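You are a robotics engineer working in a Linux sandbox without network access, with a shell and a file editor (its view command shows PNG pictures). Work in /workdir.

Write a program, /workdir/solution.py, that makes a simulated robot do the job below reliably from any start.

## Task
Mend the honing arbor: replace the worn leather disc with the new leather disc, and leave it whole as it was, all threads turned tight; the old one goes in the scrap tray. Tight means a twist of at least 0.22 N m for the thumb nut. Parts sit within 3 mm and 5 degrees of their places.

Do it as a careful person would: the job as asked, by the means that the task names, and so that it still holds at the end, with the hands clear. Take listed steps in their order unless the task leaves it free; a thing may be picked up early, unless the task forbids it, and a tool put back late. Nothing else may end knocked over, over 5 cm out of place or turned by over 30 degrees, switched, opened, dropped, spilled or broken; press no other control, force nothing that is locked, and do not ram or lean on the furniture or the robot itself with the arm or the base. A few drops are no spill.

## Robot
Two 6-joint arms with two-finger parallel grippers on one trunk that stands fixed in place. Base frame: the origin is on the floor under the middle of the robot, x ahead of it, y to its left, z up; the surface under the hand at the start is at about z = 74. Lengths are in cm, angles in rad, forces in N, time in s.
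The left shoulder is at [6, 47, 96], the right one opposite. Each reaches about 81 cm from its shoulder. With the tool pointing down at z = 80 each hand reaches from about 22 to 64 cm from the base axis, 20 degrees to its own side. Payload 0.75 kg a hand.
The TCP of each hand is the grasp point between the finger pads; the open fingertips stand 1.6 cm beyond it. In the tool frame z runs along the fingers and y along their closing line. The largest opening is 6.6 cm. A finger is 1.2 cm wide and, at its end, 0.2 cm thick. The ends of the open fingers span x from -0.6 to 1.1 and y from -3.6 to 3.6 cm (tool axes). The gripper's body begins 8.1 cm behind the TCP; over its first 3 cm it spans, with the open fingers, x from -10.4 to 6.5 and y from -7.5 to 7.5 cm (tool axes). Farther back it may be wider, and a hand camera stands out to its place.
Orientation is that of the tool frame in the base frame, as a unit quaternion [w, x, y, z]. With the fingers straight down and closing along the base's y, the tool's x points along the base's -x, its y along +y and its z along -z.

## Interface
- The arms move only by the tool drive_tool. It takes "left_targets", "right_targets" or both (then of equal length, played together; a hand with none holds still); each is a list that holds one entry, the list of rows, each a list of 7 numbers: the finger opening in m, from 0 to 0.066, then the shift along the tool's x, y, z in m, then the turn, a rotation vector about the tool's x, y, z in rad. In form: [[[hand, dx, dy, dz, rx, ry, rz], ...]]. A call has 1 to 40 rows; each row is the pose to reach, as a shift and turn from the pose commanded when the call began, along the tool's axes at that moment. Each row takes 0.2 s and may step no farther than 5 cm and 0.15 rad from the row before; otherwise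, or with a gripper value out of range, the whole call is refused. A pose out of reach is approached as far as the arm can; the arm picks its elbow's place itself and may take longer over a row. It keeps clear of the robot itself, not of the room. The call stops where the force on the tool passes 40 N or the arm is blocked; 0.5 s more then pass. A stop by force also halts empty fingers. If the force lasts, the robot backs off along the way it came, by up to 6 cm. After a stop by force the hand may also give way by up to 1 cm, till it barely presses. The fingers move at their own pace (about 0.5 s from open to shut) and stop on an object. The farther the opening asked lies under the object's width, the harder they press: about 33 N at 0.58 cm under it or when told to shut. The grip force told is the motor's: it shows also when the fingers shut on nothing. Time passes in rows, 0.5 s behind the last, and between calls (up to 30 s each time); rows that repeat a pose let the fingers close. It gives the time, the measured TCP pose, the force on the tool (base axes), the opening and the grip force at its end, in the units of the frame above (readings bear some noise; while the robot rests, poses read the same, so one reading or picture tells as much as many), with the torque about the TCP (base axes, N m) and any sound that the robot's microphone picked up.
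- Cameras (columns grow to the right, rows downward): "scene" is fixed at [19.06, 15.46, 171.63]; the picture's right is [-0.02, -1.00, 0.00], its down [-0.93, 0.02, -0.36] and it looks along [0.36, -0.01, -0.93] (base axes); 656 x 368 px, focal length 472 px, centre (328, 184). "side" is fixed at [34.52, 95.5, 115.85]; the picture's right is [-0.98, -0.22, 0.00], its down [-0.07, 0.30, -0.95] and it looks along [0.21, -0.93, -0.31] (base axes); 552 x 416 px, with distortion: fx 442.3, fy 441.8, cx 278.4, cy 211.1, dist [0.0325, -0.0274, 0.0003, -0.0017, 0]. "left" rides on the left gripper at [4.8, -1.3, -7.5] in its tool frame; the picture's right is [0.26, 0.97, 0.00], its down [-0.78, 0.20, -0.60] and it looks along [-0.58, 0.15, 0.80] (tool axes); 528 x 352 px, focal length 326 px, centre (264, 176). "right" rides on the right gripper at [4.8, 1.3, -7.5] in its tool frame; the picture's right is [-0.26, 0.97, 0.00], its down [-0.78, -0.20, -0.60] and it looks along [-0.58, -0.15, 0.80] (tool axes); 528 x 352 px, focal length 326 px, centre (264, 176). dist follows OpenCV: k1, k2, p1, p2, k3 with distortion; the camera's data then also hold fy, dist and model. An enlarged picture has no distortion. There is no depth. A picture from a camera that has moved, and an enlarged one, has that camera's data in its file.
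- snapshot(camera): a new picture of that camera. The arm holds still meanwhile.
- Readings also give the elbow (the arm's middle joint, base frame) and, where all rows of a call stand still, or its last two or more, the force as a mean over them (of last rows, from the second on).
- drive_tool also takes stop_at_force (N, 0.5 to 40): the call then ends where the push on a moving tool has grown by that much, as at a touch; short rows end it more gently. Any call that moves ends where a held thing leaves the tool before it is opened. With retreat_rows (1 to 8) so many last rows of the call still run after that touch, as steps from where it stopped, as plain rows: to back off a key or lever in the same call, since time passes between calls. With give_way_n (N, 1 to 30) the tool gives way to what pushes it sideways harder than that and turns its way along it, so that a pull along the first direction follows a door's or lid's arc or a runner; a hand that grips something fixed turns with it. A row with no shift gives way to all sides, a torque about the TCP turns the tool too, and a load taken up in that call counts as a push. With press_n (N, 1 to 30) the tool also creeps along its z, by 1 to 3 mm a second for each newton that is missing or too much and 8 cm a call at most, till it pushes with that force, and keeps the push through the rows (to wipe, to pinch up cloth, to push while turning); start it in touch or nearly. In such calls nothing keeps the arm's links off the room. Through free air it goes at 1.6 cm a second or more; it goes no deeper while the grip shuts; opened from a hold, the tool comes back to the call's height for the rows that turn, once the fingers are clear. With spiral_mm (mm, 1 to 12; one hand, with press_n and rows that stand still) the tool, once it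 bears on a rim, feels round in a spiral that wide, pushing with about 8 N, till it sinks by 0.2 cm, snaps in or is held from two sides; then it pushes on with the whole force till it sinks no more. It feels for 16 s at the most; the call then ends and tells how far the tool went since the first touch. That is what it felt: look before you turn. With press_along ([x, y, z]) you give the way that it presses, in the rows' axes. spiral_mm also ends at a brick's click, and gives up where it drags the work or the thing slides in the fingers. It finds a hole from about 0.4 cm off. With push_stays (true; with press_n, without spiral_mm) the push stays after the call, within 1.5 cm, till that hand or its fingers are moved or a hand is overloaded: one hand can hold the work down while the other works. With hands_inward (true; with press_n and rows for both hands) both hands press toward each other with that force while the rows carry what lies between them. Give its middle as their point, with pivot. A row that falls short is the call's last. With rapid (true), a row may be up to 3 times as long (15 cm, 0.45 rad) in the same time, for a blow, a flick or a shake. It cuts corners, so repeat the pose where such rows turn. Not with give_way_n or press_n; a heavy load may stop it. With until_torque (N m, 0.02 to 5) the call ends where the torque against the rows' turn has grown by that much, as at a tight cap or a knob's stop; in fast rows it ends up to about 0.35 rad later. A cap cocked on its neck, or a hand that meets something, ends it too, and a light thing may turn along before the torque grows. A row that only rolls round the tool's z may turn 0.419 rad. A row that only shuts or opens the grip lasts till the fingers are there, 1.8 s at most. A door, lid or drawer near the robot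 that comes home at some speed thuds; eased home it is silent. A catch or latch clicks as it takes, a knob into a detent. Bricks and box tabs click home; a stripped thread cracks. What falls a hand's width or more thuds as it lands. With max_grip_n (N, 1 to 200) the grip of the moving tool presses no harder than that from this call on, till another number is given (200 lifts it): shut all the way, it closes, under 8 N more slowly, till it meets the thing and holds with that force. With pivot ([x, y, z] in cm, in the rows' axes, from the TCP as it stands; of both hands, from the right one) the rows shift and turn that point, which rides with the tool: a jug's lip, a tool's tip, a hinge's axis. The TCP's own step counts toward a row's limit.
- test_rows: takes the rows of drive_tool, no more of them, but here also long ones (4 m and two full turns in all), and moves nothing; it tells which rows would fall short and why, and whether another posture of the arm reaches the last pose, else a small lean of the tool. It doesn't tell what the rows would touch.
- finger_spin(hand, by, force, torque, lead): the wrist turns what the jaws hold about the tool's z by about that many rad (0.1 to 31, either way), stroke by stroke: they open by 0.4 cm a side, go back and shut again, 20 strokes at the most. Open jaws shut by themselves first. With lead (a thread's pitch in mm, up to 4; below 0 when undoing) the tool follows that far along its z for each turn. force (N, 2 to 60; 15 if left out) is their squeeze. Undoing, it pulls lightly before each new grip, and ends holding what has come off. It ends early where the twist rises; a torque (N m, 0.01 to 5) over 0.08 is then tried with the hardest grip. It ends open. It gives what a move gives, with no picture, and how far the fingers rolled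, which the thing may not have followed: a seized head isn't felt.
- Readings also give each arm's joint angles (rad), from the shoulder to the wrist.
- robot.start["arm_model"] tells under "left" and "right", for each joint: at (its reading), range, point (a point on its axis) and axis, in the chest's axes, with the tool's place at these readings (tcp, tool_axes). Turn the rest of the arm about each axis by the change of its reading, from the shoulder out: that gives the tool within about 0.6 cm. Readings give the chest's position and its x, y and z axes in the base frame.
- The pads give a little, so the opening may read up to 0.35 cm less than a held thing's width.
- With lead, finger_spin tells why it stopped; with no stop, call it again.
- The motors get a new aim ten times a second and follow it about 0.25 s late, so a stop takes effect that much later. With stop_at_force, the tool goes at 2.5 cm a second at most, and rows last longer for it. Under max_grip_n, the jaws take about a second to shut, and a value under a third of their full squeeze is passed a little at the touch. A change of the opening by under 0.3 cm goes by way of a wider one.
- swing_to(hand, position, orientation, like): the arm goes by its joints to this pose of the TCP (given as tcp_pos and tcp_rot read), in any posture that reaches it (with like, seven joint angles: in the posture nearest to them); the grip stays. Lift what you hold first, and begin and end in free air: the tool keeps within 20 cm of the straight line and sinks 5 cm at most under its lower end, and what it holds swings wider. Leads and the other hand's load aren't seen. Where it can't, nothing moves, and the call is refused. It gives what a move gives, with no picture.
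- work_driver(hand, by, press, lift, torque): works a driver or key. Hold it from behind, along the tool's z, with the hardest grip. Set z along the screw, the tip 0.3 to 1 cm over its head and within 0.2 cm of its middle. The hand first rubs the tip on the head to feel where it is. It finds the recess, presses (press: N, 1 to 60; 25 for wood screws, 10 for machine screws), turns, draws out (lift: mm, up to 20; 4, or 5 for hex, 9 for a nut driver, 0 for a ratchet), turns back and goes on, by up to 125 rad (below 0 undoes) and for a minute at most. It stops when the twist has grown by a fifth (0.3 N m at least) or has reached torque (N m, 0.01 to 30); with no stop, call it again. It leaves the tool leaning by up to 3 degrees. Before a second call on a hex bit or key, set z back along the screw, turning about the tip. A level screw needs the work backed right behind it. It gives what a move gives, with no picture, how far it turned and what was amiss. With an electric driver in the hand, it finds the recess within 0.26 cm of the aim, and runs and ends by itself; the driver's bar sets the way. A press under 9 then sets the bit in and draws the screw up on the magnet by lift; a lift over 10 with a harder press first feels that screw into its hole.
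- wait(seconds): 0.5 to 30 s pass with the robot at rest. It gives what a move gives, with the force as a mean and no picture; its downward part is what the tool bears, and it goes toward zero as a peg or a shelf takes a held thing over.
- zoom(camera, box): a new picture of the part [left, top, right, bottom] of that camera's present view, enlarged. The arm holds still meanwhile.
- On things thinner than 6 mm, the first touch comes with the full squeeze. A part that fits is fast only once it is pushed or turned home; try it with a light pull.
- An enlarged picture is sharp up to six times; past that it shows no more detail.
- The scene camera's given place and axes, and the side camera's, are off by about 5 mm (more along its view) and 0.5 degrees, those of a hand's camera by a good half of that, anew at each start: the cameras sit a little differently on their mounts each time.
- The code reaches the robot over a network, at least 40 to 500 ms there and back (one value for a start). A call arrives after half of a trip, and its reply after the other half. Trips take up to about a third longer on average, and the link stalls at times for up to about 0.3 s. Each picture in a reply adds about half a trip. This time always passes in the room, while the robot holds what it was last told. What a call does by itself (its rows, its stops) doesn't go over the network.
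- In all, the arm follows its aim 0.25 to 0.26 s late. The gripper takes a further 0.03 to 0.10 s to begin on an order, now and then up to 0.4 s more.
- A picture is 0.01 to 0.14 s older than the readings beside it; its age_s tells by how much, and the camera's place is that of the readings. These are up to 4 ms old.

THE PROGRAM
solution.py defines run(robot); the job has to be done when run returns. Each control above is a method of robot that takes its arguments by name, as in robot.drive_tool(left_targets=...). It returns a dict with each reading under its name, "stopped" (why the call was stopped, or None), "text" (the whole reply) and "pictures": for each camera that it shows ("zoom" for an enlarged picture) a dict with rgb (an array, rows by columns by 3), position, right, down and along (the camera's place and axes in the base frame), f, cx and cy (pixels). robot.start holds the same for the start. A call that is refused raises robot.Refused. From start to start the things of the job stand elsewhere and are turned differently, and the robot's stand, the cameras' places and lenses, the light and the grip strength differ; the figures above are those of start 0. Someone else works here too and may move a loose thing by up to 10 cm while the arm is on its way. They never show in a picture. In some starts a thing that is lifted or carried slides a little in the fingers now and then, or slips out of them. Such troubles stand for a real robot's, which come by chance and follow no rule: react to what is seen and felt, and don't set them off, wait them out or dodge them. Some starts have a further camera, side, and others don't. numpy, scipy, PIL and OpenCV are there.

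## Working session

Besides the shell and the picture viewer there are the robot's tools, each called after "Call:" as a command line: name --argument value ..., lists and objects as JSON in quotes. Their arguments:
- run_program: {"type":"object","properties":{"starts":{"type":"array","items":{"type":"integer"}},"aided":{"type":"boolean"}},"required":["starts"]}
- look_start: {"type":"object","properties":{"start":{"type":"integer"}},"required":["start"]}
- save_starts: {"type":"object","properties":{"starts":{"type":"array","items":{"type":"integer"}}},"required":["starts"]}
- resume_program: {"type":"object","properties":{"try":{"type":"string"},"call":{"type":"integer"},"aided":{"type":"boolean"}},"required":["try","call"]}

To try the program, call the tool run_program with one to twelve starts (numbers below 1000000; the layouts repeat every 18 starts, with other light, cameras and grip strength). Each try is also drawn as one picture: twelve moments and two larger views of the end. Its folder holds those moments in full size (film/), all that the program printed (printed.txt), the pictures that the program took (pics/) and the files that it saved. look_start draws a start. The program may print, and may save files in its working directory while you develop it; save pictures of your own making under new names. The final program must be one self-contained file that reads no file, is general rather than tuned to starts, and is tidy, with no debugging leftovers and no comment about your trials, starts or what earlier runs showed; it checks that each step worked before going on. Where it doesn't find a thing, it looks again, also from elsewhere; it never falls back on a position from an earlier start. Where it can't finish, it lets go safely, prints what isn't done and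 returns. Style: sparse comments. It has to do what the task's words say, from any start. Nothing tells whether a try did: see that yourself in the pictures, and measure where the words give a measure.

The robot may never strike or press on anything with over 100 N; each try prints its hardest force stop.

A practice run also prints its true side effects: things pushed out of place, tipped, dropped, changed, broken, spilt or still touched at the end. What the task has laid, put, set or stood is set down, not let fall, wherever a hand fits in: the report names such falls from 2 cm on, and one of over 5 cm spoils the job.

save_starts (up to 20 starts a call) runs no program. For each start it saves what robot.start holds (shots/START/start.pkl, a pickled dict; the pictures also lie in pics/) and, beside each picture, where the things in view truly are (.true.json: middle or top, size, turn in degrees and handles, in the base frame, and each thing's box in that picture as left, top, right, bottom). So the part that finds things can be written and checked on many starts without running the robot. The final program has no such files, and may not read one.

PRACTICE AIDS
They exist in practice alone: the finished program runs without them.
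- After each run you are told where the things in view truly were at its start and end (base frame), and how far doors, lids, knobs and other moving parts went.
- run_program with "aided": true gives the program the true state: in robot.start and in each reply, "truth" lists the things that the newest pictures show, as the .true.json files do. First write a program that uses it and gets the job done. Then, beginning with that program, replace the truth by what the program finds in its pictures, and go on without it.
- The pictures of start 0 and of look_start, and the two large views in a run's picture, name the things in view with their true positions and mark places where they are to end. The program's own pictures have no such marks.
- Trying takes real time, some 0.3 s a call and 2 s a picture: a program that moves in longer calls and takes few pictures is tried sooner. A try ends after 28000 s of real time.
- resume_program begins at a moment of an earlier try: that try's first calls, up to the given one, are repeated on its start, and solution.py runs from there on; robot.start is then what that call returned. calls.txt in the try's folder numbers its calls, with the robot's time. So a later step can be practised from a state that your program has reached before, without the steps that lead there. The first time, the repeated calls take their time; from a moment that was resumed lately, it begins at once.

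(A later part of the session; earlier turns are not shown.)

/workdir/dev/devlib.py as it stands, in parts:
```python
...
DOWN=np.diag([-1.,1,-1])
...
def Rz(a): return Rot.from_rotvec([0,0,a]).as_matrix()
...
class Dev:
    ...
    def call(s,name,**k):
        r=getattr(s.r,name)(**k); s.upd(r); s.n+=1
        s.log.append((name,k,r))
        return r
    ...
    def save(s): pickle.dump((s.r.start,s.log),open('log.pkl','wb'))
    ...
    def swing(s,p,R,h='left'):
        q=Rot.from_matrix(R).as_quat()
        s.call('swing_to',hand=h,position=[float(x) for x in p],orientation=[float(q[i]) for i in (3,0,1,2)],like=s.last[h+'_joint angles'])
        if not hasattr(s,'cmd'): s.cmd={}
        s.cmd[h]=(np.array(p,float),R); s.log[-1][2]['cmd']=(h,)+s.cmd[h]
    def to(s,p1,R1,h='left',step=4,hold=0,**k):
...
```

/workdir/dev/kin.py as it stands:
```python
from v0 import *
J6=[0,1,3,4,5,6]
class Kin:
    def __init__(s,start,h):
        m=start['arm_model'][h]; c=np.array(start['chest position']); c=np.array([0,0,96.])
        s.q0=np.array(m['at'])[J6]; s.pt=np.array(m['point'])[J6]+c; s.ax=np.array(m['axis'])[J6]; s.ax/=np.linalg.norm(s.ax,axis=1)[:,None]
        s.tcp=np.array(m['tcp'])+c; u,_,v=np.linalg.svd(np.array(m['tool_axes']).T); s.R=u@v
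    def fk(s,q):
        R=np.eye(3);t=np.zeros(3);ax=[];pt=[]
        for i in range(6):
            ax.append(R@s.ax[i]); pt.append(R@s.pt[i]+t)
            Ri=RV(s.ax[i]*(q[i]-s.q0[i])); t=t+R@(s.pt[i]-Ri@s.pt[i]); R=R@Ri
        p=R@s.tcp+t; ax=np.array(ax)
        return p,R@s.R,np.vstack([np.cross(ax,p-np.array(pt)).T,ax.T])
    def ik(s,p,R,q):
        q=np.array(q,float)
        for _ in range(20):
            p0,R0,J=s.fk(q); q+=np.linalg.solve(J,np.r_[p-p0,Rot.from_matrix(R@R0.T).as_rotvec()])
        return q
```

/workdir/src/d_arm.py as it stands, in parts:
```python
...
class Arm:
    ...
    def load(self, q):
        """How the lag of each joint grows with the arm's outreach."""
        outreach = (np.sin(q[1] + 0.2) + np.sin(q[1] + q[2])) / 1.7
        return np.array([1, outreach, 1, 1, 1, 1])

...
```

Call:
run_program --starts '[1,9,11]' --aided true

```text
start 1: the program ran to its end; ended at 186 s after 81 calls; force stops 0; side effects: hone foot is still touched; picture: runs/007_start1/film.png
truly, at the start (base frame, cm): arbor foot middle [43.4, 12.3, 81.5], turned -61.0 degrees; reeded disc middle [43.4, 12.3, 80.1], turned -61.0 degrees; brass spacer middle [43.4, 12.3, 81.8], turned -61.0 degrees; leather disc middle [54.0, 40.4, 75.9], turned -35.0 degrees; felt disc middle [43.4, 12.3, 85.5], turned -61.0 degrees; flange middle [43.4, 12.3, 86.9], turned -61.0 degrees; thumb nut middle [43.4, 12.3, 88.4], turned -61.0 degrees; worn leather disc middle [43.4, 12.3, 83.6], turned -61.0 degrees; scrap tray top [49.9, -13.3, 74.4], turned -95.0 degrees; scrap tray middle [49.9, -13.3, 75.7], turned -95.0 degrees
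truly, at the end (base frame, cm): arbor foot middle [45.2, 11.1, 82.3], turned -46.0 degrees; reeded disc middle [45.0, 11.2, 80.9], turned -46.0 degrees; brass spacer middle [45.2, 11.1, 82.6], turned -46.0 degrees; leather disc middle [54.0, 40.4, 75.9], turned -35.0 degrees; felt disc middle [45.6, 10.8, 86.3], turned -48.0 degrees; flange middle [45.8, 10.7, 87.7], turned -48.0 degrees; thumb nut middle [69.4, 16.1, 74.9], turned 157.0 degrees; worn leather disc middle [45.4, 10.9, 84.4], turned -48.0 degrees; scrap tray top [49.9, -13.3, 74.4], turned -95.0 degrees; scrap tray middle [49.9, -13.3, 75.7], turned -95.0 degrees; disc board middle [53.3, 38.4, 74.4], turned -87.0 degrees; arbor leaflet middle [81.7, 6.5, 87.3], turned -85.0 degrees
rbor [ 0.057 -0.324 15.537]
[52 116s] down [-0.08  0.48  0.53]
[52 116s] truth [('thumb nut', [43.7, 11.9, 89.8], -125.0, 4)]
[53 118s] truth [('thumb nut', [43.6, 11.5, 89.4], 81.0, 7)]
[56 128s] w 0.0 [-0.782  0.14   1.644] [0.   0.01 0.05] -5.370001219893004
[56 128s] truth [('thumb nut', [45.1, 11.3, 89.6], 14.0, 3), ('arbor foot', [44.7, 11.5, 81.8], -45.0, 3)]
[63 145s] w 3.3 [-0.252 -0.15   1.154] [-0.02 -0.04  0.01] -5.383000338965104
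[63 145s] truth [('thumb nut', [44.0, 11.8, 89.9], -10.0, 2), ('arbor foot', [44.4, 11.7, 81.5], -46.0, 0)]
[66 156s] w 1.8 [1.228 1.01  2.314] [ 0.04 -0.23  0.01] -5.372001135000298
[66 156s] truth [('thumb nut', [45.6, 12.8, 90.3], 114.0, 73), ('arbor foot', [44.4, 11.7, 81.5], -46.0, 0)]
[69 166s] w 0.0 [-0.262 -0.26   2.104] [ 0.03 -0.01 -0.02] -5.374000666962458
[69 166s] truth [('thumb nut', [69.4, 16.1, 74.9], 157.0, 0), ('arbor foot', [44.4, 11.7, 81.5], -46.0, 0)]
[77 182s] STOP drive_tool stopped in row 3 (left hand): the held thing left the tool; the commanded pose is now the measured one
[77 182s] w 0.02 [0.738 0.89  0.064] [-0.1  -0.05 -0.07] -0.7939981191001111
[77 182s] truth [('thumb nut', [69.4, 16.1, 74.9], 157.0, 0), ('arbor foot', [44.4, 11.7, 81.5], -46.0, 0)]
time: 181.8
left_tcp_pos: [44.67, 13.75, 89.74]
left_tcp_rot: [0.034, -0.531, 0.847, 0.0]
left_wrist_force: [-2.8, 2.6, 4.9]
left_moment: [-0.1, -0.05, -0.07]
left_gripper_width: 0.02
left_gripper_force: 24.2
left_joint angles: [0.735, 0.592, 0.0, 1.246, -0.066, 1.286, 1.873]
left_elbow: [22.15, 32.57, 117.64]
right_tcp_pos: [28.59, -4.87, 104.49]
right_tcp_rot: [-0.002, -0.001, 1.0, -0.005]
right_wrist_force: [-0.7, -0.7, 0.0]
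right_moment: [-0.03, 0.0, -0.04]
right_gripper_width: 6.59
right_gripper_force: 0.2
right_joint angles: [1.079, 0.445, 0.0, 0.993, 0.0, 1.714, 1.077]
right_elbow: [14.92, -30.85, 120.43]
left joints allow a turn about the tool's z of: [4.887, -1.047]
chest position: [-0.01, -0.01, 96.0]
chest axes: [[1.0, 0.0, 0.0003], [0.0, 1.0, -0.0001], [-0.0003, 0.0001, 1.0]]
stopped in row 3 (left hand): the held thing left the tool; the commanded pose is now the measured one
[78 183s] [ 0.735  0.592  1.246 -0.066  1.286  1.878] [ 0.    0.1  -0.06] [0.728 0.9   0.064]
[79 184s] [ 0.735  0.591  1.247 -0.067  1.285  1.878] [ 0.05  0.11 -0.03] [0.718 0.9   0.064]
[80 186s] [ 0.744  0.578  1.247 -0.063  1.298  1.874] [-0.22 -0.16 -0.13] [0.238 0.63  0.734]
[80 186s] truth [('thumb nut', [69.4, 16.1, 74.9], 157.0, 0)]
real 447 cpu 1

start 9: the program ran to its end; ended at 103 s after 48 calls; force stops 0; side effects: none; picture: runs/007_start9/film.png
truly, at the start (base frame, cm): arbor foot middle [47.4, 4.5, 81.5], turned -60.0 degrees; reeded disc middle [47.4, 4.5, 80.1], turned -60.0 degrees; brass spacer middle [47.4, 4.5, 81.8], turned -60.0 degrees; leather disc middle [47.5, 35.6, 75.9], turned 117.0 degrees; felt disc middle [47.4, 4.5, 85.5], turned -60.0 degrees; flange middle [47.4, 4.5, 86.9], turned -60.0 degrees; thumb nut middle [47.4, 4.5, 88.4], turned -60.0 degrees; worn leather disc middle [47.4, 4.5, 83.6], turned -60.0 degrees; scrap tray top [54.4, -18.7, 74.4], turned -83.0 degrees; disc board middle [56.5, 31.0, 74.4], turned -90.0 degrees
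truly, at the end (base frame, cm): arbor foot middle [47.2, 4.4, 81.5], turned -60.0 degrees; reeded disc middle [47.2, 4.4, 80.1], turned -59.0 degrees; brass spacer middle [47.2, 4.4, 81.8], turned -59.0 degrees; leather disc middle [47.5, 35.6, 75.9], turned 117.0 degrees; felt disc middle [47.2, 4.4, 85.5], turned 31.0 degrees; flange middle [47.2, 4.4, 86.9], turned 31.0 degrees; thumb nut middle [47.2, 4.4, 89.3], turned 46.0 degrees; worn leather disc middle [47.2, 4.4, 83.6], turned 31.0 degrees; scrap tray top [54.4, -18.7, 74.4], turned -83.0 degrees; scrap tray middle [54.4, -18.7, 75.7], turned -83.0 degrees; disc board middle [56.5, 31.0, 74.4], turned -90.0 degrees; arbor leaflet middle [85.5, 18.0, 87.3], turned -84.0 degrees
1 74.42] tilt [0.2 0.1] yaw 42 s 0.81 top [47.2   4.45 89.72] mount 1.0
[5 7s] lean 0.04 skew [3.589 1.816 0.006]
[9 14s] at nut [ 0.005 -0.042 -0.076]
[11 17s] width 3.29 [ 0.135 -0.042 -0.536]
[13 21s] w 3.29 [ 0.015 -0.132 -0.516] [ 0.23 -0.08  0.  ]
[13 21s] truth [('thumb nut', [47.3, 4.5, 88.5], -110.0, 0), ('arbor foot', [47.3, 4.5, 81.5], -60.0, 0)]
[15 26s]   w 3.32
[16 29s] w 3.32 [ 0.015 -0.222 -0.146] [-0.04 -0.35 -0.04]
[16 29s] truth [('thumb nut', [47.3, 4.5, 88.6], -163.0, 0), ('arbor foot', [47.3, 4.5, 81.5], -60.0, 0)]
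[18 35s]   w 3.34
[19 38s] w 3.31 [ 0.005 -0.332 -0.536] [ 0.2  -0.01 -0.03]
[19 38s] truth [('thumb nut', [47.3, 4.4, 88.8], 140.0, 0), ('arbor foot', [47.3, 4.4, 81.5], -59.0, 0)]
[26 52s]   w 3.41
[27 56s] w 3.41 [-0.035 -0.162  0.794] [ 0.25 -0.08 -0.04]
[27 56s] truth [('thumb nut', [47.3, 4.4, 88.9], 89.0, 0), ('arbor foot', [47.3, 4.4, 81.5], -59.0, 0)]
[29 61s]   w 3.33
[30 64s] w 3.29 [-0.045 -0.112 -0.316] [ 0.24 -0.27 -0.01]
[30 64s] truth [('thumb nut', [47.3, 4.4, 89.0], 39.0, 0), ('arbor foot', [47.3, 4.4, 81.5], -59.0, 0)]
[32 70s]   w 3.23
[33 73s] w 3.13 [-0.135 -0.072 -0.426] [ 0.39 -0.08  0.01]
[33 73s] truth [('thumb nut', [47.2, 4.4, 89.1], -17.0, 0), ('arbor foot', [47.2, 4.4, 81.5], -60.0, 0)]
[40 87s]   w 3.33
[41 91s] w 3.32 [-0.105 -0.172  1.424] [-0.06 -0.38 -0.03]
[41 91s] truth [('thumb nut', [47.2, 4.4, 89.3], -74.0, 0), ('arbor foot', [47.2, 4.4, 81.5], -60.0, 0)]
[43 96s]   w 3.3
[44 98s] STOP drive_tool stopped in row 8 (left hand): the held thing left the tool; the commanded pose is now the measured one
[44 98s] w 0.0 [-0.195 -0.052  3.044] [-0.11 -0.06  0.01]
[44 98s] truth [('thumb nut', [47.2, 4.4, 89.3], 46.0, 0), ('arbor foot', [47.2, 4.4, 81.5], -60.0, 0)]
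[47 101s] truth [('thumb nut', [47.2, 4.4, 89.3], 46.0, 0)]
Traceback (most recent call last):
  File "solution.py", line 586, in run
    try: _run(_L)
         ~~~~^^^^
  File "solution.py", line 530, in run
    L.move(z0.shifted(UP*1.2), speed=2, rest=3); note('lift', L.position-z0.p, L.width); tr('thumb nut')
    ~~~~~~^^^^^^^^^^^^^^^^^^^^^^^^^^^^^^^^^^^^^
  File "solution.py", line 571, in _m
    try: return _move(self, *poses, **k)
                ~~~~~^^^^^^^^^^^^^^^^^^^
  File "solution.py", line 427, in move
    q = self.joints_for(pose, q)
  File "solution.py", line 369, in joints_for
    raise Trouble(f"a pose is out of the {self.name} arm's reach")
<run_path>.Trouble: a pose is out of the left arm's reach

real 249 cpu 1

start 11: the program ran to its end; ended at 98 s after 41 calls; force stops 0; side effects: hone nut is still touched; picture: runs/007_start11/film.png
truly, at the start (base frame, cm): arbor foot middle [57.1, 18.8, 81.5], turned -53.0 degrees; reeded disc middle [57.1, 18.8, 80.1], turned -53.0 degrees; brass spacer middle [57.1, 18.8, 81.8], turned -53.0 degrees; leather disc middle [42.2, 48.6, 75.9], turned 64.0 degrees; felt disc middle [57.1, 18.8, 85.5], turned -53.0 degrees; flange middle [57.1, 18.8, 86.9], turned -53.0 degrees; thumb nut middle [57.1, 18.8, 88.4], turned -53.0 degrees; worn leather disc middle [57.1, 18.8, 83.6], turned -53.0 degrees; scrap tray top [49.2, -2.5, 74.4], turned -92.0 degrees; scrap tray middle [49.2, -2.5, 75.7], turned -92.0 degrees; disc board middle [51.4, 46.6, 74.4], turned -90.0 degrees
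truly, at the end (base frame, cm): arbor foot middle [57.1, 18.8, 81.5], turned -53.0 degrees; reeded disc middle [57.1, 18.9, 80.1], turned -50.0 degrees; brass spacer middle [57.1, 18.9, 81.8], turned -46.0 degrees; leather disc middle [42.2, 48.6, 75.9], turned 64.0 degrees; felt disc middle [57.1, 18.8, 85.5], turned -41.0 degrees; flange middle [57.1, 18.8, 86.9], turned -162.0 degrees; thumb nut middle [57.1, 18.8, 89.3], turned -114.0 degrees; worn leather disc middle [57.1, 18.8, 83.6], turned -41.0 degrees; scrap tray top [49.2, -2.5, 74.4], turned -92.0 degrees; arbor leaflet middle [81.1, 30.5, 87.3], turned -96.0 degrees; scrap tray middle [49.2, -2.5, 75.7], turned -92.0 degrees; disc board middle [51.4, 46.6, 74.4], turned -90.0 degrees
[2 3s] arbor [57.45 18.65 74.2 ] tilt [-0.5  2. ] yaw 4 s 0.94 top [57.31 19.17 89.49] mount 1.0
[4 5s] arbor [57.06 18.79 74.05] tilt [0.2 0. ] yaw 15 s 0.82 top [57.11 18.79 89.35] mount 1.0
[4 5s] lean 0.0 skew [1.557 1.278 0.003]
[5 8s] at nut [0.031 0.036 0.134]
[7 11s] width 3.31 [0.031 0.026 0.034]
[9 15s] w 3.29 [-0.019 -0.084  0.134] [ 0.23 -0.04 -0.07]
[9 15s] truth [('thumb nut', [57.1, 18.8, 88.5], -107.0, 0), ('arbor foot', [57.1, 18.8, 81.5], -53.0, 0)]
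[11 21s]   w 3.36
[12 25s] w 3.36 [-0.019 -0.024 -0.206] [ 0.17  0.17 -0.03]
[12 25s] truth [('thumb nut', [57.1, 18.8, 88.6], -159.0, 0), ('arbor foot', [57.1, 18.8, 81.5], -53.0, 0)]
[14 30s]   w 3.36
[15 34s] w 3.33 [-0.019 -0.084 -0.156] [ 0.16 -0.24 -0.04]
[15 34s] truth [('thumb nut', [57.1, 18.8, 88.8], 148.0, 0), ('arbor foot', [57.1, 18.8, 81.5], -53.0, 0)]
[22 48s]   w 3.24
[23 51s] w 3.24 [-0.079  0.006  0.054] [ 0.2  -0.18 -0.01]
[23 51s] truth [('thumb nut', [57.1, 18.8, 88.9], 96.0, 0), ('arbor foot', [57.1, 18.8, 81.5], -53.0, 0)]
[25 57s]   w 3.33
[26 61s] w 3.3 [-0.079  0.066 -0.036] [ 0.01 -0.34 -0.05]
[26 61s] truth [('thumb nut', [57.1, 18.8, 89.0], 40.0, 0), ('arbor foot', [57.1, 18.8, 81.5], -53.0, 0)]
[28 66s]   w 3.57
[29 70s] w 3.57 [-0.129  0.156 -0.626] [0.03 0.12 0.02]
[29 70s] truth [('thumb nut', [57.1, 18.8, 89.0], 40.0, 0), ('arbor foot', [57.1, 18.8, 81.5], -53.0, 0)]
[33 79s]   w 3.33
[34 83s] w 3.31 [ 0.041 -0.044  0.834] [ 0.03  0.24 -0.04]
[34 83s] truth [('thumb nut', [57.1, 18.8, 89.1], -14.0, 0), ('arbor foot', [57.1, 18.8, 81.5], -53.0, 0)]
[36 89s]   w 3.57
[37 92s] w 3.28 [-0.059  0.056  0.264] [-0.17  0.4  -0.04]
[37 92s] truth [('thumb nut', [57.1, 18.8, 89.3], -114.0, 0), ('arbor foot', [57.1, 18.8, 81.5], -53.0, 0)]
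[40 96s] truth [('thumb nut', [57.1, 18.8, 89.3], -113.0, 0)]
Traceback (most recent call last):
  File "solution.py", line 586, in run
    try: _run(_L)
         ~~~~^^^^
  File "solution.py", line 530, in run
    L.move(z0.shifted(UP*1.2), speed=2, rest=3); note('lift', L.position-z0.p, L.width); tr('thumb nut')
    ~~~~~~^^^^^^^^^^^^^^^^^^^^^^^^^^^^^^^^^^^^^
  File "solution.py", line 571, in _m
    try: return _move(self, *poses, **k)
                ~~~~~^^^^^^^^^^^^^^^^^^^
  File "solution.py", line 427, in move
    q = self.joints_for(pose, q)
  File "solution.py", line 369, in joints_for
    raise Trouble(f"a pose is out of the {self.name} arm's reach")
<run_path>.Trouble: a pose is out of the left arm's reach

real 255 cpu 1
```

```bash
cd /workdir; grep -v "^right_\|^chest" runs/007_start1/printed.txt | cut -c1-200
```

```text
[2 3s] arbor [43.71 14.21 73.56] tilt [-0.4 -3.7] yaw 35 s 0.93 top [43.62 13.21 88.83] mount 1.0
[4 6s] arbor [43.95 12.91 73.98] tilt [-0.  -0.2] yaw 44 s 0.84 top [43.93 12.87 89.28] mount 1.0
[4 6s] lean 0.0 skew [-3.151 -2.359  0.001]
[10 16s] at nut [-0.052 -0.03  -0.006]
[12 20s] width 3.35 [0.018 0.01  0.064]
[14 24s] w 3.35 [-0.042 -0.03   0.184] [ 0.23 -0.09 -0.01]
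[14 24s] truth [('thumb nut', [43.4, 12.3, 88.5], -114.0, 0), ('arbor foot', [43.4, 12.3, 81.5], -61.0, 0)]
[16 29s]   w 3.31
[17 33s] w 3.3 [-0.062  0.02   0.424] [ 0.12 -0.24 -0.08]
[17 33s] truth [('thumb nut', [43.4, 12.3, 88.6], -164.0, 0), ('arbor foot', [43.4, 12.3, 81.5], -61.0, 0)]
[19 39s]   w 3.28
[20 43s] w 3.28 [-0.012 -0.11   0.644] [ 0.13 -0.12 -0.02]
[20 43s] truth [('thumb nut', [43.4, 12.3, 88.8], 143.0, 0), ('arbor foot', [43.4, 12.3, 81.5], -61.0, 0)]
[25 54s]   w 3.34
[26 57s] w 3.34 [-0.002 -0.07   0.474] [ 0.12 -0.09  0.01]
[26 57s] truth [('thumb nut', [43.4, 12.3, 88.9], 88.0, 0), ('arbor foot', [43.4, 12.3, 81.5], -61.0, 0)]
[28 63s]   w 3.39
[29 66s] w 3.42 [-0.042  0.03   0.714] [ 0.08 -0.26 -0.09]
[29 66s] truth [('thumb nut', [43.4, 12.3, 89.0], 36.0, 0), ('arbor foot', [43.4, 12.3, 81.5], -61.0, 0)]
[31 72s]   w 3.33
[32 76s] w 3.31 [-0.022 -0.04   0.924] [ 0.12 -0.19 -0.01]
[32 76s] truth [('thumb nut', [43.4, 12.3, 89.2], -14.0, 0), ('arbor foot', [43.4, 12.3, 81.5], -61.0, 0)]
[39 89s]   w 3.25
[40 93s] w 3.27 [ 0.178 -0.83   1.504] [ 0.12 -0.18 -0.01]
[40 93s] truth [('thumb nut', [43.5, 11.8, 89.5], -68.0, 2), ('arbor foot', [43.6, 11.6, 81.7], -51.0, 2)]
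[42 98s]   w 3.27
[43 102s] w 3.27 [ 0.068 -0.49   1.634] [ 0.06  0.09 -0.03]
[43 102s] truth [('thumb nut', [43.7, 11.4, 89.4], -123.0, 4), ('arbor foot', [43.7, 11.4, 81.5], -51.0, 0)]
[46 105s] truth [('thumb nut', [43.7, 11.4, 89.3], -123.0, 0)]
[48 109s] lift [-0.22  0.26  0.78] 3.29
[48 109s] truth [('thumb nut', [43.6, 11.7, 90.1], -125.0, 7)]
[49 109s] nut [43.99 12.54 89.51] tilt [-5.5 -0.2] yaw 42 s 0.57 rel arbor [ 0.057 -0.324 15.537]
[52 116s] down [-0.08  0.48  0.53]
[52 116s] truth [('thumb nut', [43.7, 11.9, 89.8], -125.0, 4)]
[53 118s] truth [('thumb nut', [43.6, 11.5, 89.4], 81.0, 7)]
[56 128s] w 0.0 [-0.782  0.14   1.644] [0.   0.01 0.05] -5.370001219893004
[56 128s] truth [('thumb nut', [45.1, 11.3, 89.6], 14.0, 3), ('arbor foot', [44.7, 11.5, 81.8], -45.0, 3)]
[63 145s] w 3.3 [-0.252 -0.15   1.154] [-0.02 -0.04  0.01] -5.383000338965104
[63 145s] truth [('thumb nut', [44.0, 11.8, 89.9], -10.0, 2), ('arbor foot', [44.4, 11.7, 81.5], -46.0, 0)]
[66 156s] w 1.8 [1.228 1.01  2.314] [ 0.04 -0.23  0.01] -5.372001135000298
[66 156s] truth [('thumb nut', [45.6, 12.8, 90.3], 114.0, 73), ('arbor foot', [44.4, 11.7, 81.5], -46.0, 0)]
[69 166s] w 0.0 [-0.262 -0.26   2.104] [ 0.03 -0.01 -0.02] -5.374000666962458
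[69 166s] truth [('thumb nut', [69.4, 16.1, 74.9], 157.0, 0), ('arbor foot', [44.4, 11.7, 81.5], -46.0, 0)]
[77 182s] STOP drive_tool stopped in row 3 (left hand): the held thing left the tool; the commanded pose is now the measured one
[77 182s] w 0.02 [0.738 0.89  0.064] [-0.1  -0.05 -0.07] -0.7939981191001111
[77 182s] truth [('thumb nut', [69.4, 16.1, 74.9], 157.0, 0), ('arbor foot', [44.4, 11.7, 81.5], -46.0, 0)]
time: 181.8
left_tcp_pos: [44.67, 13.75, 89.74]
left_tcp_rot: [0.034, -0.531, 0.847, 0.0]
left_wrist_force: [-2.8, 2.6, 4.9]
left_moment: [-0.1, -0.05, -0.07]
left_gripper_width: 0.02
left_gripper_force: 24.2
left_joint angles: [0.735, 0.592, 0.0, 1.246, -0.066, 1.286, 1.873]
left_elbow: [22.15, 32.57, 117.64]
left joints allow a turn about the tool's z of: [4.887, -1.047]
stopped in row 3 (left hand): the held thing left the tool; the commanded pose is now the measured one
[78 183s] [ 0.735  0.592  1.246 -0.066  1.286  1.878] [ 0.    0.1  -0.06] [0.728 0.9   0.064]
[79 184s] [ 0.735  0.591  1.247 -0.067  1.285  1.878] [ 0.05  0.11 -0.03] [0.718 0.9   0.064]
[80 186s] [ 0.744  0.578  1.247 -0.063  1.298  1.874] [-0.22 -0.16 -0.13] [0.238 0.63  0.734]
[80 186s] truth [('thumb nut', [69.4, 16.1, 74.9], 157.0, 0)]
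real 447 cpu 1
```

```bash
cd /workdir/dev; cat > mv.py <<'E'
import pickle,sys,numpy as np
np.set_printoptions(suppress=True,linewidth=200,precision=2)
run=sys.argv[1]; lo,hi=(int(sys.argv[2]),int(sys.argv[3])) if len(sys.argv)>2 else (0,9999)
for n in pickle.load(open(f'/workdir/runs/{run}/notes.pkl','rb')):
    if n[0]=='move' and lo<=n[1]<=hi:
        _,i,h,q0,q,aim,tp,p,k=n
        print(i,h[0],'q',q[1:3],'dq',((q-q0)*1000).round().astype(int),'e',((aim-q)*1000).round().astype(int),'err',p-tp,*k.values())
E
python3 mv.py 007_start1 0 48; python3 mv.py 007_start9 0 26
```

```text
1 l q [0.24 1.58] dq [-114  209  278    4 -504 -867] e [ 0 -4  3 -2 -3  3] err [ 0.1  -0.06  0.25] 3
3 l q [0.61 1.13] dq [  14  365 -448  -54  127   33] e [  2  -1 -19  -3  11   6] err [-0.03 -0.01 -0.06] 3
5 l q [0.64 1.17] dq [ -2  33  34  -8 -61 -45] e [-4 -2  0  0  1 -7] err [-0.11 -0.08 -0.12] 4 3
6 l q [0.64 1.16] dq [ -5   1 -10   0  13 -16] e [ -2  -2 -12   2   0  -1] err [0.07 0.13 0.13] 2 3
7 l q [0.64 1.17] dq [  1   0   8   1 -10  11] e [ 2 -2 -2  5  0  1] err [-0.    0.08 -0.1 ] 2 3
8 l q [0.64 1.16] dq [ 0  1 -4  7  1 -7] e [  2  -3 -10   0  -1   1] err [-0.04 -0.07 -0.06] 2 3
9 l q [0.64 1.17] dq [ 0 -2  3 -1 -2  0] e [  2 -44  -2  -3   0   3] err [-0.05 -0.04  0.02] 2 3
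10 l q [0.64 1.17] dq [ 0 -1  0  0  0  0] e [  2 -43  -2  -6  -1   5] err [-0.05 -0.03  0.03] 2 3
22 l q [0.63 1.17] dq [-4  7  8  1 -8 -3] e [-1 -6 -1 -2 -2  3] err [ 0.01  0.08 -0.22] 2 3
23 l q [0.63 1.17] dq [ 1 -4  2 -7 -3  3] e [  3 -44  -1  -1  -2   0] err [ 0.08  0.1  -0.06] 2 3
24 l q [0.63 1.17] dq [ 2 -1  0  0  0  2] e [  1 -43  -2   5  -3  -2] err [0.02 0.04 0.05] 2 3
34 l q [0.61 1.18] dq [ 0 -1  4  0 -7 -2] e [ -2 -30  -1   1  -1   2] err [ 0.01 -0.09  0.11] 2 3
35 l q [0.61 1.19] dq [-3 -1  8  1 -4 -2] e [ 0 -4 -8  1  6  4] err [-0.    0.08 -0.09] 2 3
36 l q [0.61 1.19] dq [ 0  1 -2 -1  8 -1] e [  3  -2 -15  -1   5   9] err [-0.05  0.17 -0.04] 2 3
37 l q [0.62 1.17] dq [  1   7 -19   0   7   3] e [  4  -7   0  -2 -11  10] err [ 0.15 -0.08  0.18] 2 3
38 l q [0.61 1.17] dq [  1  -6   3   0 -15   2] e [  4 -43   4  -1  -4   8] err [ 0.32 -0.29  0.37] 2 3
48 l q [0.59 1.16] dq [ -1  -9 -10   0  32  -3] e [ -3 -43 -15  -3   7   2] err [-0.22  0.26 -0.42] 2 3
1 l q [0.53 1.13] dq [ -84  376 -298   -2  -96 -881] e [  0  -1 -11   4  -3  -2] err [0.07 0.08 0.36] 3
3 l q [0.89 0.62] dq [ -23  357 -509   64   61  -16] e [ -1  10 -39   1  15   0] err [-0.21  0.09 -0.23] 3
4 l q [0.9  0.59] dq [ -1  11 -31  -4  15   0] e [ -1  10 -37  -1  13   0] err [0.01 0.02 0.05] 2 3
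6 l q [0.96 0.55] dq [  6  65 -36   6 -11 -42] e [  3  -4 -11   0  -2  -5] err [ 0.31 -0.29 -0.05] 4 3
7 l q [0.94 0.58] dq [  1 -22  30  -2   0  -9] e [  3 -43  -3   0  -1  -2] err [0.02 0.02 0.32] 2 3
8 l q [0.94 0.58] dq [1 1 1 2 6 0] e [  2   1 -16  -1   8   8] err [-0.15  0.07  0.16] 2 3
9 l q [0.95 0.57] dq [ -1  10 -12   0  -2   7] e [ -1  -4 -10  -1  -5   5] err [ 0.01 -0.04 -0.08] 2 3
21 l q [0.96 0.54] dq [ -1  -7 -20   2  30  -7] e [  0 -42  -8  -1   3   7] err [-0.01  0.09  0.12] 2 3
22 l q [0.96 0.53] dq [ 4 -1 -5 -4 -5 11] e [  1 -40   3   1  -6   2] err [ 0.03 -0.13  0.36] 2 3
23 l q [0.96 0.56] dq [ -1   2  30   2 -14  -9] e [ -2  -3 -20  -1   8   5] err [-0.13  0.08 -0.66] 2 3
24 l q [0.96 0.56] dq [ 0 -1 -5  0  2  5] e [ -2  -1 -27  -1  14   4] err [-0.08  0.06 -0.44] 2 3
25 l q [0.96 0.52] dq [ -1   3 -35   0  23   0] e [  0  -4 -10  -1   1   4] err [0.08 0.02 0.44] 2 3
```

```bash
cd /workdir; cat > dev/e5.py <<'E'
def run(robot):
    d=Dev(robot)
    try: job(d)
    finally: d.save()
def job(d):
    u=np.array([.5,-.866,0]); v=np.cross([0,0,1],u); Z=np.array([0,0,1.])
    ext={104.44:50,104.48:57}.get(round(d.last['right_tcp_pos'][2],2),38)
    d.swing([30,-35,104],DOWN,'right')
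    a=np.array([6,47,90.])+ext*u; R=Rz(-np.pi/3)@DOWN
    d.swing(a-5*u,R)
    def waits(n=3):
        for i in range(n): d.call('wait',seconds=.5)['cmd']=('left',)+d.cmd['left']
    d.to(a,R); waits(); d.to(a,R,hold=4); d.to(a,R,hold=4)
    p=a
    for w,n in ((-.05*u,10),(.05*v,8),(-.05*v,10),(-.1*Z,6)):
        for i in range(n): p=p+w; d.to(p,R,hold=1)
    for w in (2*u,2*v,3*Z,-3*Z):
        p=p+w; d.to(p,R,step=.2); waits(2)
E
cat dev/devlib.py dev/e5.py > solution.py
cat > dev/t7.py <<'E'
from kin import *
import sys
np.set_printoptions(suppress=True,linewidth=200,precision=2)
B=np.array([[.5,-.866,0],[.866,.5,0],[0,0,1]])
for run in sys.argv[1:]:
    start,log=pickle.load(open(f'/workdir/runs/{run}/log.pkl','rb')); K=Kin(start,'left'); ql=K.q0; p0=log[2][2]['cmd'][1]
    print(run,p0)
    for n,k,r in log[1:]:
        q=np.array(r['left_joint angles'])[J6]; qc=K.ik(r['cmd'][1],r['cmd'][2],q)
        print(n[:4],'%4.1f'%r['time'],B@(r['cmd'][1]-p0),B@(r['left_tcp_pos']-p0),'e',((qc-q)*1000).round().astype(int),'F',(B@r['left_wrist_force']).round().astype(int)); ql=q
E
```

```text
(no output)
```

Call:
run_program --starts '[1,4,7]' --aided true

```text
start 1: the program ran to its end; ended at 76 s after 54 calls; force stops 0; side effects: none; picture: runs/008_start1/film.png
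truly, at the start (base frame, cm): arbor foot middle [43.4, 12.3, 81.5], turned -61.0 degrees; reeded disc middle [43.4, 12.3, 80.1], turned -61.0 degrees; brass spacer middle [43.4, 12.3, 81.8], turned -61.0 degrees; leather disc middle [54.0, 40.4, 75.9], turned -35.0 degrees; felt disc middle [43.4, 12.3, 85.5], turned -61.0 degrees; flange middle [43.4, 12.3, 86.9], turned -61.0 degrees; thumb nut middle [43.4, 12.3, 88.4], turned -61.0 degrees; worn leather disc middle [43.4, 12.3, 83.6], turned -61.0 degrees; scrap tray top [49.9, -13.3, 74.4], turned -95.0 degrees; scrap tray middle [49.9, -13.3, 75.7], turned -95.0 degrees
truly, at the end (base frame, cm): arbor foot middle [43.4, 12.3, 81.5], turned -61.0 degrees; reeded disc middle [43.4, 12.3, 80.1], turned -61.0 degrees; brass spacer middle [43.4, 12.3, 81.8], turned -61.0 degrees; leather disc middle [54.0, 40.4, 75.9], turned -35.0 degrees; felt disc middle [43.4, 12.3, 85.5], turned -61.0 degrees; flange middle [43.4, 12.3, 86.9], turned -61.0 degrees; thumb nut middle [43.4, 12.3, 88.4], turned -61.0 degrees; worn leather disc middle [43.4, 12.3, 83.6], turned -61.0 degrees; scrap tray top [49.9, -13.3, 74.4], turned -95.0 degrees; scrap tray middle [49.9, -13.3, 75.7], turned -95.0 degrees; disc board middle [53.3, 38.4, 74.4], turned -87.0 degrees

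start 4: the program ran to its end; ended at 65 s after 54 calls; force stops 0; side effects: none; picture: runs/008_start4/film.png
truly, at the start (base frame, cm): arbor foot middle [45.6, 12.1, 81.5], turned -76.0 degrees; reeded disc middle [45.6, 12.1, 80.1], turned -76.0 degrees; brass spacer middle [45.6, 12.1, 81.8], turned -76.0 degrees; leather disc middle [57.5, 28.8, 75.9], turned 151.0 degrees; felt disc middle [45.6, 12.1, 85.5], turned -76.0 degrees; flange middle [45.6, 12.1, 86.9], turned -76.0 degrees; thumb nut middle [45.6, 12.1, 88.4], turned -76.0 degrees; worn leather disc middle [45.6, 12.1, 83.6], turned -76.0 degrees; scrap tray top [54.7, -8.6, 74.4], turned -89.0 degrees; scrap tray middle [54.7, -8.6, 75.7], turned -89.0 degrees
truly, at the end (base frame, cm): arbor foot middle [45.6, 12.1, 81.5], turned -76.0 degrees; reeded disc middle [45.6, 12.1, 80.1], turned -76.0 degrees; brass spacer middle [45.6, 12.1, 81.8], turned -76.0 degrees; leather disc middle [57.5, 28.8, 75.9], turned 151.0 degrees; felt disc middle [45.6, 12.1, 85.5], turned -76.0 degrees; flange middle [45.6, 12.1, 86.9], turned -76.0 degrees; thumb nut middle [45.6, 12.1, 88.4], turned -76.0 degrees; worn leather disc middle [45.6, 12.1, 83.6], turned -76.0 degrees; scrap tray top [54.7, -8.6, 74.4], turned -89.0 degrees; scrap tray middle [54.7, -8.6, 75.7], turned -89.0 degrees

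start 7: the program ran to its end; ended at 75 s after 54 calls; force stops 0; side effects: none; picture: runs/008_start7/film.png
truly, at the start (base frame, cm): arbor foot middle [42.7, 10.9, 81.5], turned -88.0 degrees; reeded disc middle [42.7, 10.9, 80.1], turned -88.0 degrees; brass spacer middle [42.7, 10.9, 81.8], turned -88.0 degrees; leather disc middle [62.4, 15.7, 75.0], turned 108.0 degrees; felt disc middle [42.7, 10.9, 85.5], turned -88.0 degrees; flange middle [42.7, 10.9, 86.9], turned -88.0 degrees; thumb nut middle [42.7, 10.9, 88.4], turned -88.0 degrees; worn leather disc middle [42.7, 10.9, 83.6], turned -88.0 degrees; scrap tray top [49.1, -13.6, 74.4], turned -88.0 degrees; scrap tray middle [49.1, -13.6, 75.7], turned -88.0 degrees; disc board middle [54.5, 38.6, 74.4], turned -74.0 degrees
truly, at the end (base frame, cm): arbor foot middle [42.7, 10.9, 81.5], turned -88.0 degrees; reeded disc middle [42.7, 10.9, 80.1], turned -88.0 degrees; brass spacer middle [42.7, 10.9, 81.8], turned -88.0 degrees; leather disc middle [62.4, 15.7, 75.0], turned 108.0 degrees; felt disc middle [42.7, 10.9, 85.5], turned -88.0 degrees; flange middle [42.7, 10.9, 86.9], turned -88.0 degrees; thumb nut middle [42.7, 10.9, 88.4], turned -88.0 degrees; worn leather disc middle [42.7, 10.9, 83.6], turned -88.0 degrees; scrap tray top [49.1, -13.6, 74.4], turned -88.0 degrees; scrap tray middle [49.1, -13.6, 75.7], turned -88.0 degrees; disc board middle [54.5, 38.6, 74.4], turned -74.0 degrees
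```

```bash
cd /workdir/dev; python3 t7.py 008_start1 | sed 's/  */ /g'
```

```text
008_start1 [31. 3.7 90. ]
swin 3.6 [-5. 0. 0.] [-5.07 0.11 0. ] e [ 2 -1 2 2 -5 -6] F [2 0 1]
driv 4.8 [0. 0. 0.] [-0.6 -0.02 -0.5 ] e [ -2 5 -27 2 7 -6] F [-7 1 0]
wait 6.0 [0. 0. 0.] [-0.41 -0.02 -0.54] e [ -2 0 -18 2 4 -6] F [-6 1 -1]
wait 7.3 [0. 0. 0.] [-0.39 -0.02 -0.54] e [ -2 0 -16 2 4 -6] F [-6 1 0]
wait 8.6 [0. 0. 0.] [-0.38 -0.02 -0.53] e [ -2 -2 -16 2 4 -6] F [-5 -1 0]
driv 10.4 [0. 0. 0.] [-0.36 -0.02 -0.53] e [ -2 -2 -14 2 4 -6] F [-4 0 0]
driv 12.1 [0. 0. 0.] [-0.36 -0.04 -0.53] e [ -2 -2 -14 2 2 -6] F [-3 0 0]
driv 13.3 [-0.05 0. 0. ] [-0.35 -0.04 -0.53] e [ -2 -4 -10 2 1 -6] F [-5 0 0]
driv 14.4 [-0.1 0. 0. ] [-0.34 -0.03 -0.54] e [-2 -8 -7 2 -1 -6] F [-3 0 1]
driv 15.6 [-0.15 0. 0. ] [-0.35 -0.04 -0.55] e [ -2 -10 -4 2 -2 -4] F [1 0 1]
driv 16.8 [-0.2 0. 0. ] [-0.37 -0.04 -0.58] e [ -2 -11 -2 2 -3 -4] F [2 0 1]
driv 17.9 [-0.25 0. 0. ] [-0.38 -0.02 -0.58] e [ -2 -13 1 2 -3 -4] F [ 2 -1 1]
driv 19.1 [-0.3 0. 0. ] [-0.49 -0.02 -0.81] e [ -2 -15 -3 2 -1 -4] F [ 3 -1 1]
driv 20.3 [-0.35 0. 0. ] [-0.51 -0.02 -0.83] e [ -2 -17 0 2 -2 -4] F [3 0 1]
driv 21.5 [-0.4 0. 0. ] [-0.53 -0.02 -0.86] e [ -2 -19 1 2 -3 -4] F [3 1 1]
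driv 22.6 [-0.45 0. 0. ] [-0.62 -0.03 -0.93] e [ -2 -20 0 2 -5 -4] F [4 0 0]
driv 23.8 [-0.5 0. 0. ] [-0.71 -0.03 -1.03] e [ -2 -22 0 2 -4 -4] F [5 1 2]
driv 25.0 [-0.5 0.05 0. ] [-0.73 -0.04 -1.1 ] e [ -3 -22 -2 2 -1 -4] F [5 0 0]
driv 26.2 [-0.5 0.1 0. ] [-0.75 -0.03 -1.12] e [ -4 -22 -3 2 -1 -5] F [4 0 0]
driv 27.4 [-0.5 0.15 0. ] [-0.76 -0.02 -1.14] e [ -5 -22 -3 2 -1 -4] F [ 3 -1 1]
driv 28.5 [-0.5 0.2 0. ] [-0.77 -0.02 -1.14] e [ -6 -22 -3 2 -1 -5] F [1 0 0]
driv 29.7 [-0.5 0.25 0. ] [-0.75 0.09 -1.14] e [ -3 -22 -3 2 -1 -4] F [-1 0 0]
driv 30.9 [-0.5 0.3 0. ] [-0.72 0.17 -1.15] e [ -3 -22 -3 2 -1 -4] F [ 0 -1 0]
driv 32.1 [-0.5 0.35 0. ] [-0.71 0.18 -1.15] e [ -4 -22 -3 2 -1 -5] F [0 0 0]
driv 33.2 [-0.5 0.4 0. ] [-0.72 0.2 -1.15] e [ -5 -22 -3 2 -1 -6] F [ 2 -1 0]
driv 34.4 [-0.5 0.35 0. ] [-0.74 0.21 -1.16] e [ -4 -22 -3 2 -1 -5] F [2 0 1]
driv 35.6 [-0.5 0.3 0. ] [-0.73 0.21 -1.16] e [ -3 -22 -3 2 -1 -4] F [-1 -1 -2]
driv 36.7 [-0.5 0.25 0. ] [-0.73 0.21 -1.16] e [ -2 -22 -3 2 -1 -3] F [1 0 0]
driv 37.9 [-0.5 0.2 0. ] [-0.74 0.22 -1.16] e [ -1 -22 -5 2 -1 -2] F [ 1 1 -1]
driv 39.0 [-0.5 0.15 0. ] [-0.74 0.22 -1.16] e [ 0 -20 -5 2 -1 -1] F [ 1 0 -1]
driv 40.2 [-0.5 0.1 0. ] [-0.74 0.21 -1.16] e [ 1 -20 -5 2 -1 0] F [ 2 0 -1]
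driv 41.4 [-0.5 0.05 0. ] [-0.75 0.2 -1.16] e [ 2 -20 -5 2 -1 1] F [1 0 0]
driv 42.6 [-0.5 0. 0. ] [-0.76 0.14 -1.17] e [ 2 -20 -5 2 -1 1] F [3 0 1]
driv 43.8 [-0.5 -0.05 0. ] [-0.8 0.13 -1.15] e [ 3 -20 -5 2 -1 2] F [1 1 0]
driv 45.0 [-0.5 -0.1 0. ] [-0.79 0.07 -1.15] e [ 2 -20 -5 2 -1 1] F [-1 1 -1]
driv 46.1 [-0.5 -0.1 -0.1] [-0.8 0.06 -1.15] e [ 2 -19 -3 2 -4 1] F [2 0 0]
driv 47.2 [-0.5 -0.1 -0.2] [-0.76 0.05 -1.16] e [ 2 -18 -3 2 -4 1] F [2 0 0]
driv 48.4 [-0.5 -0.1 -0.3] [-0.74 0.04 -1.16] e [ 2 -17 -2 2 -3 1] F [2 1 1]
driv 49.7 [-0.5 -0.1 -0.4] [-0.7 0.03 -1.18] e [ 2 -16 0 2 -5 1] F [2 0 1]
driv 50.9 [-0.5 -0.1 -0.5] [-0.67 0.02 -1.24] e [ 2 -15 0 2 -4 1] F [3 0 2]
driv 52.0 [-0.5 -0.1 -0.6] [-0.69 0.01 -1.29] e [ 2 -14 0 2 -4 1] F [ 3 -1 2]
driv 54.8 [ 1.5 -0.1 -0.6] [ 1.2 -0.06 -1.25] e [ 0 -8 -10 2 1 -1] F [-8 1 -1]
wait 56.1 [ 1.5 -0.1 -0.6] [ 1.24 -0.07 -1.24] e [ 0 -8 -8 2 1 -1] F [-7 0 -1]
wait 57.4 [ 1.5 -0.1 -0.6] [ 1.27 -0.05 -1.22] e [ 0 -8 -6 2 1 -1] F [-6 0 0]
driv 60.1 [ 1.5 1.9 -0.6] [ 1.29 1.8 -1.23] e [ -1 -10 -5 2 0 -2] F [-3 -1 0]
wait 61.4 [ 1.5 1.9 -0.6] [ 1.29 1.81 -1.24] e [ -1 -10 -5 2 0 -2] F [-3 0 0]
wait 62.6 [ 1.5 1.9 -0.6] [ 1.29 1.82 -1.25] e [ -1 -10 -5 2 0 -2] F [-2 0 1]
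driv 66.4 [1.5 1.9 2.4] [0.97 1.8 0.03] e [ -1 -37 -18 2 6 0] F [-2 0 -3]
wait 67.7 [1.5 1.9 2.4] [1. 1.85 0.1 ] e [ -1 -35 -16 2 6 0] F [-1 0 -2]
wait 69.0 [1.5 1.9 2.4] [1.02 1.85 0.15] e [ -1 -35 -15 2 6 0] F [-1 0 -2]
driv 72.7 [ 1.5 1.9 -0.6] [ 1.42 1.87 -0.98] e [-1 -8 2 2 -3 -2] F [1 1 1]
wait 74.1 [ 1.5 1.9 -0.6] [ 1.39 1.87 -1.03] e [-1 -8 1 2 -3 0] F [2 0 2]
wait 75.4 [ 1.5 1.9 -0.6] [ 1.37 1.84 -1.05] e [-1 -8 1 2 -2 0] F [1 0 2]
```

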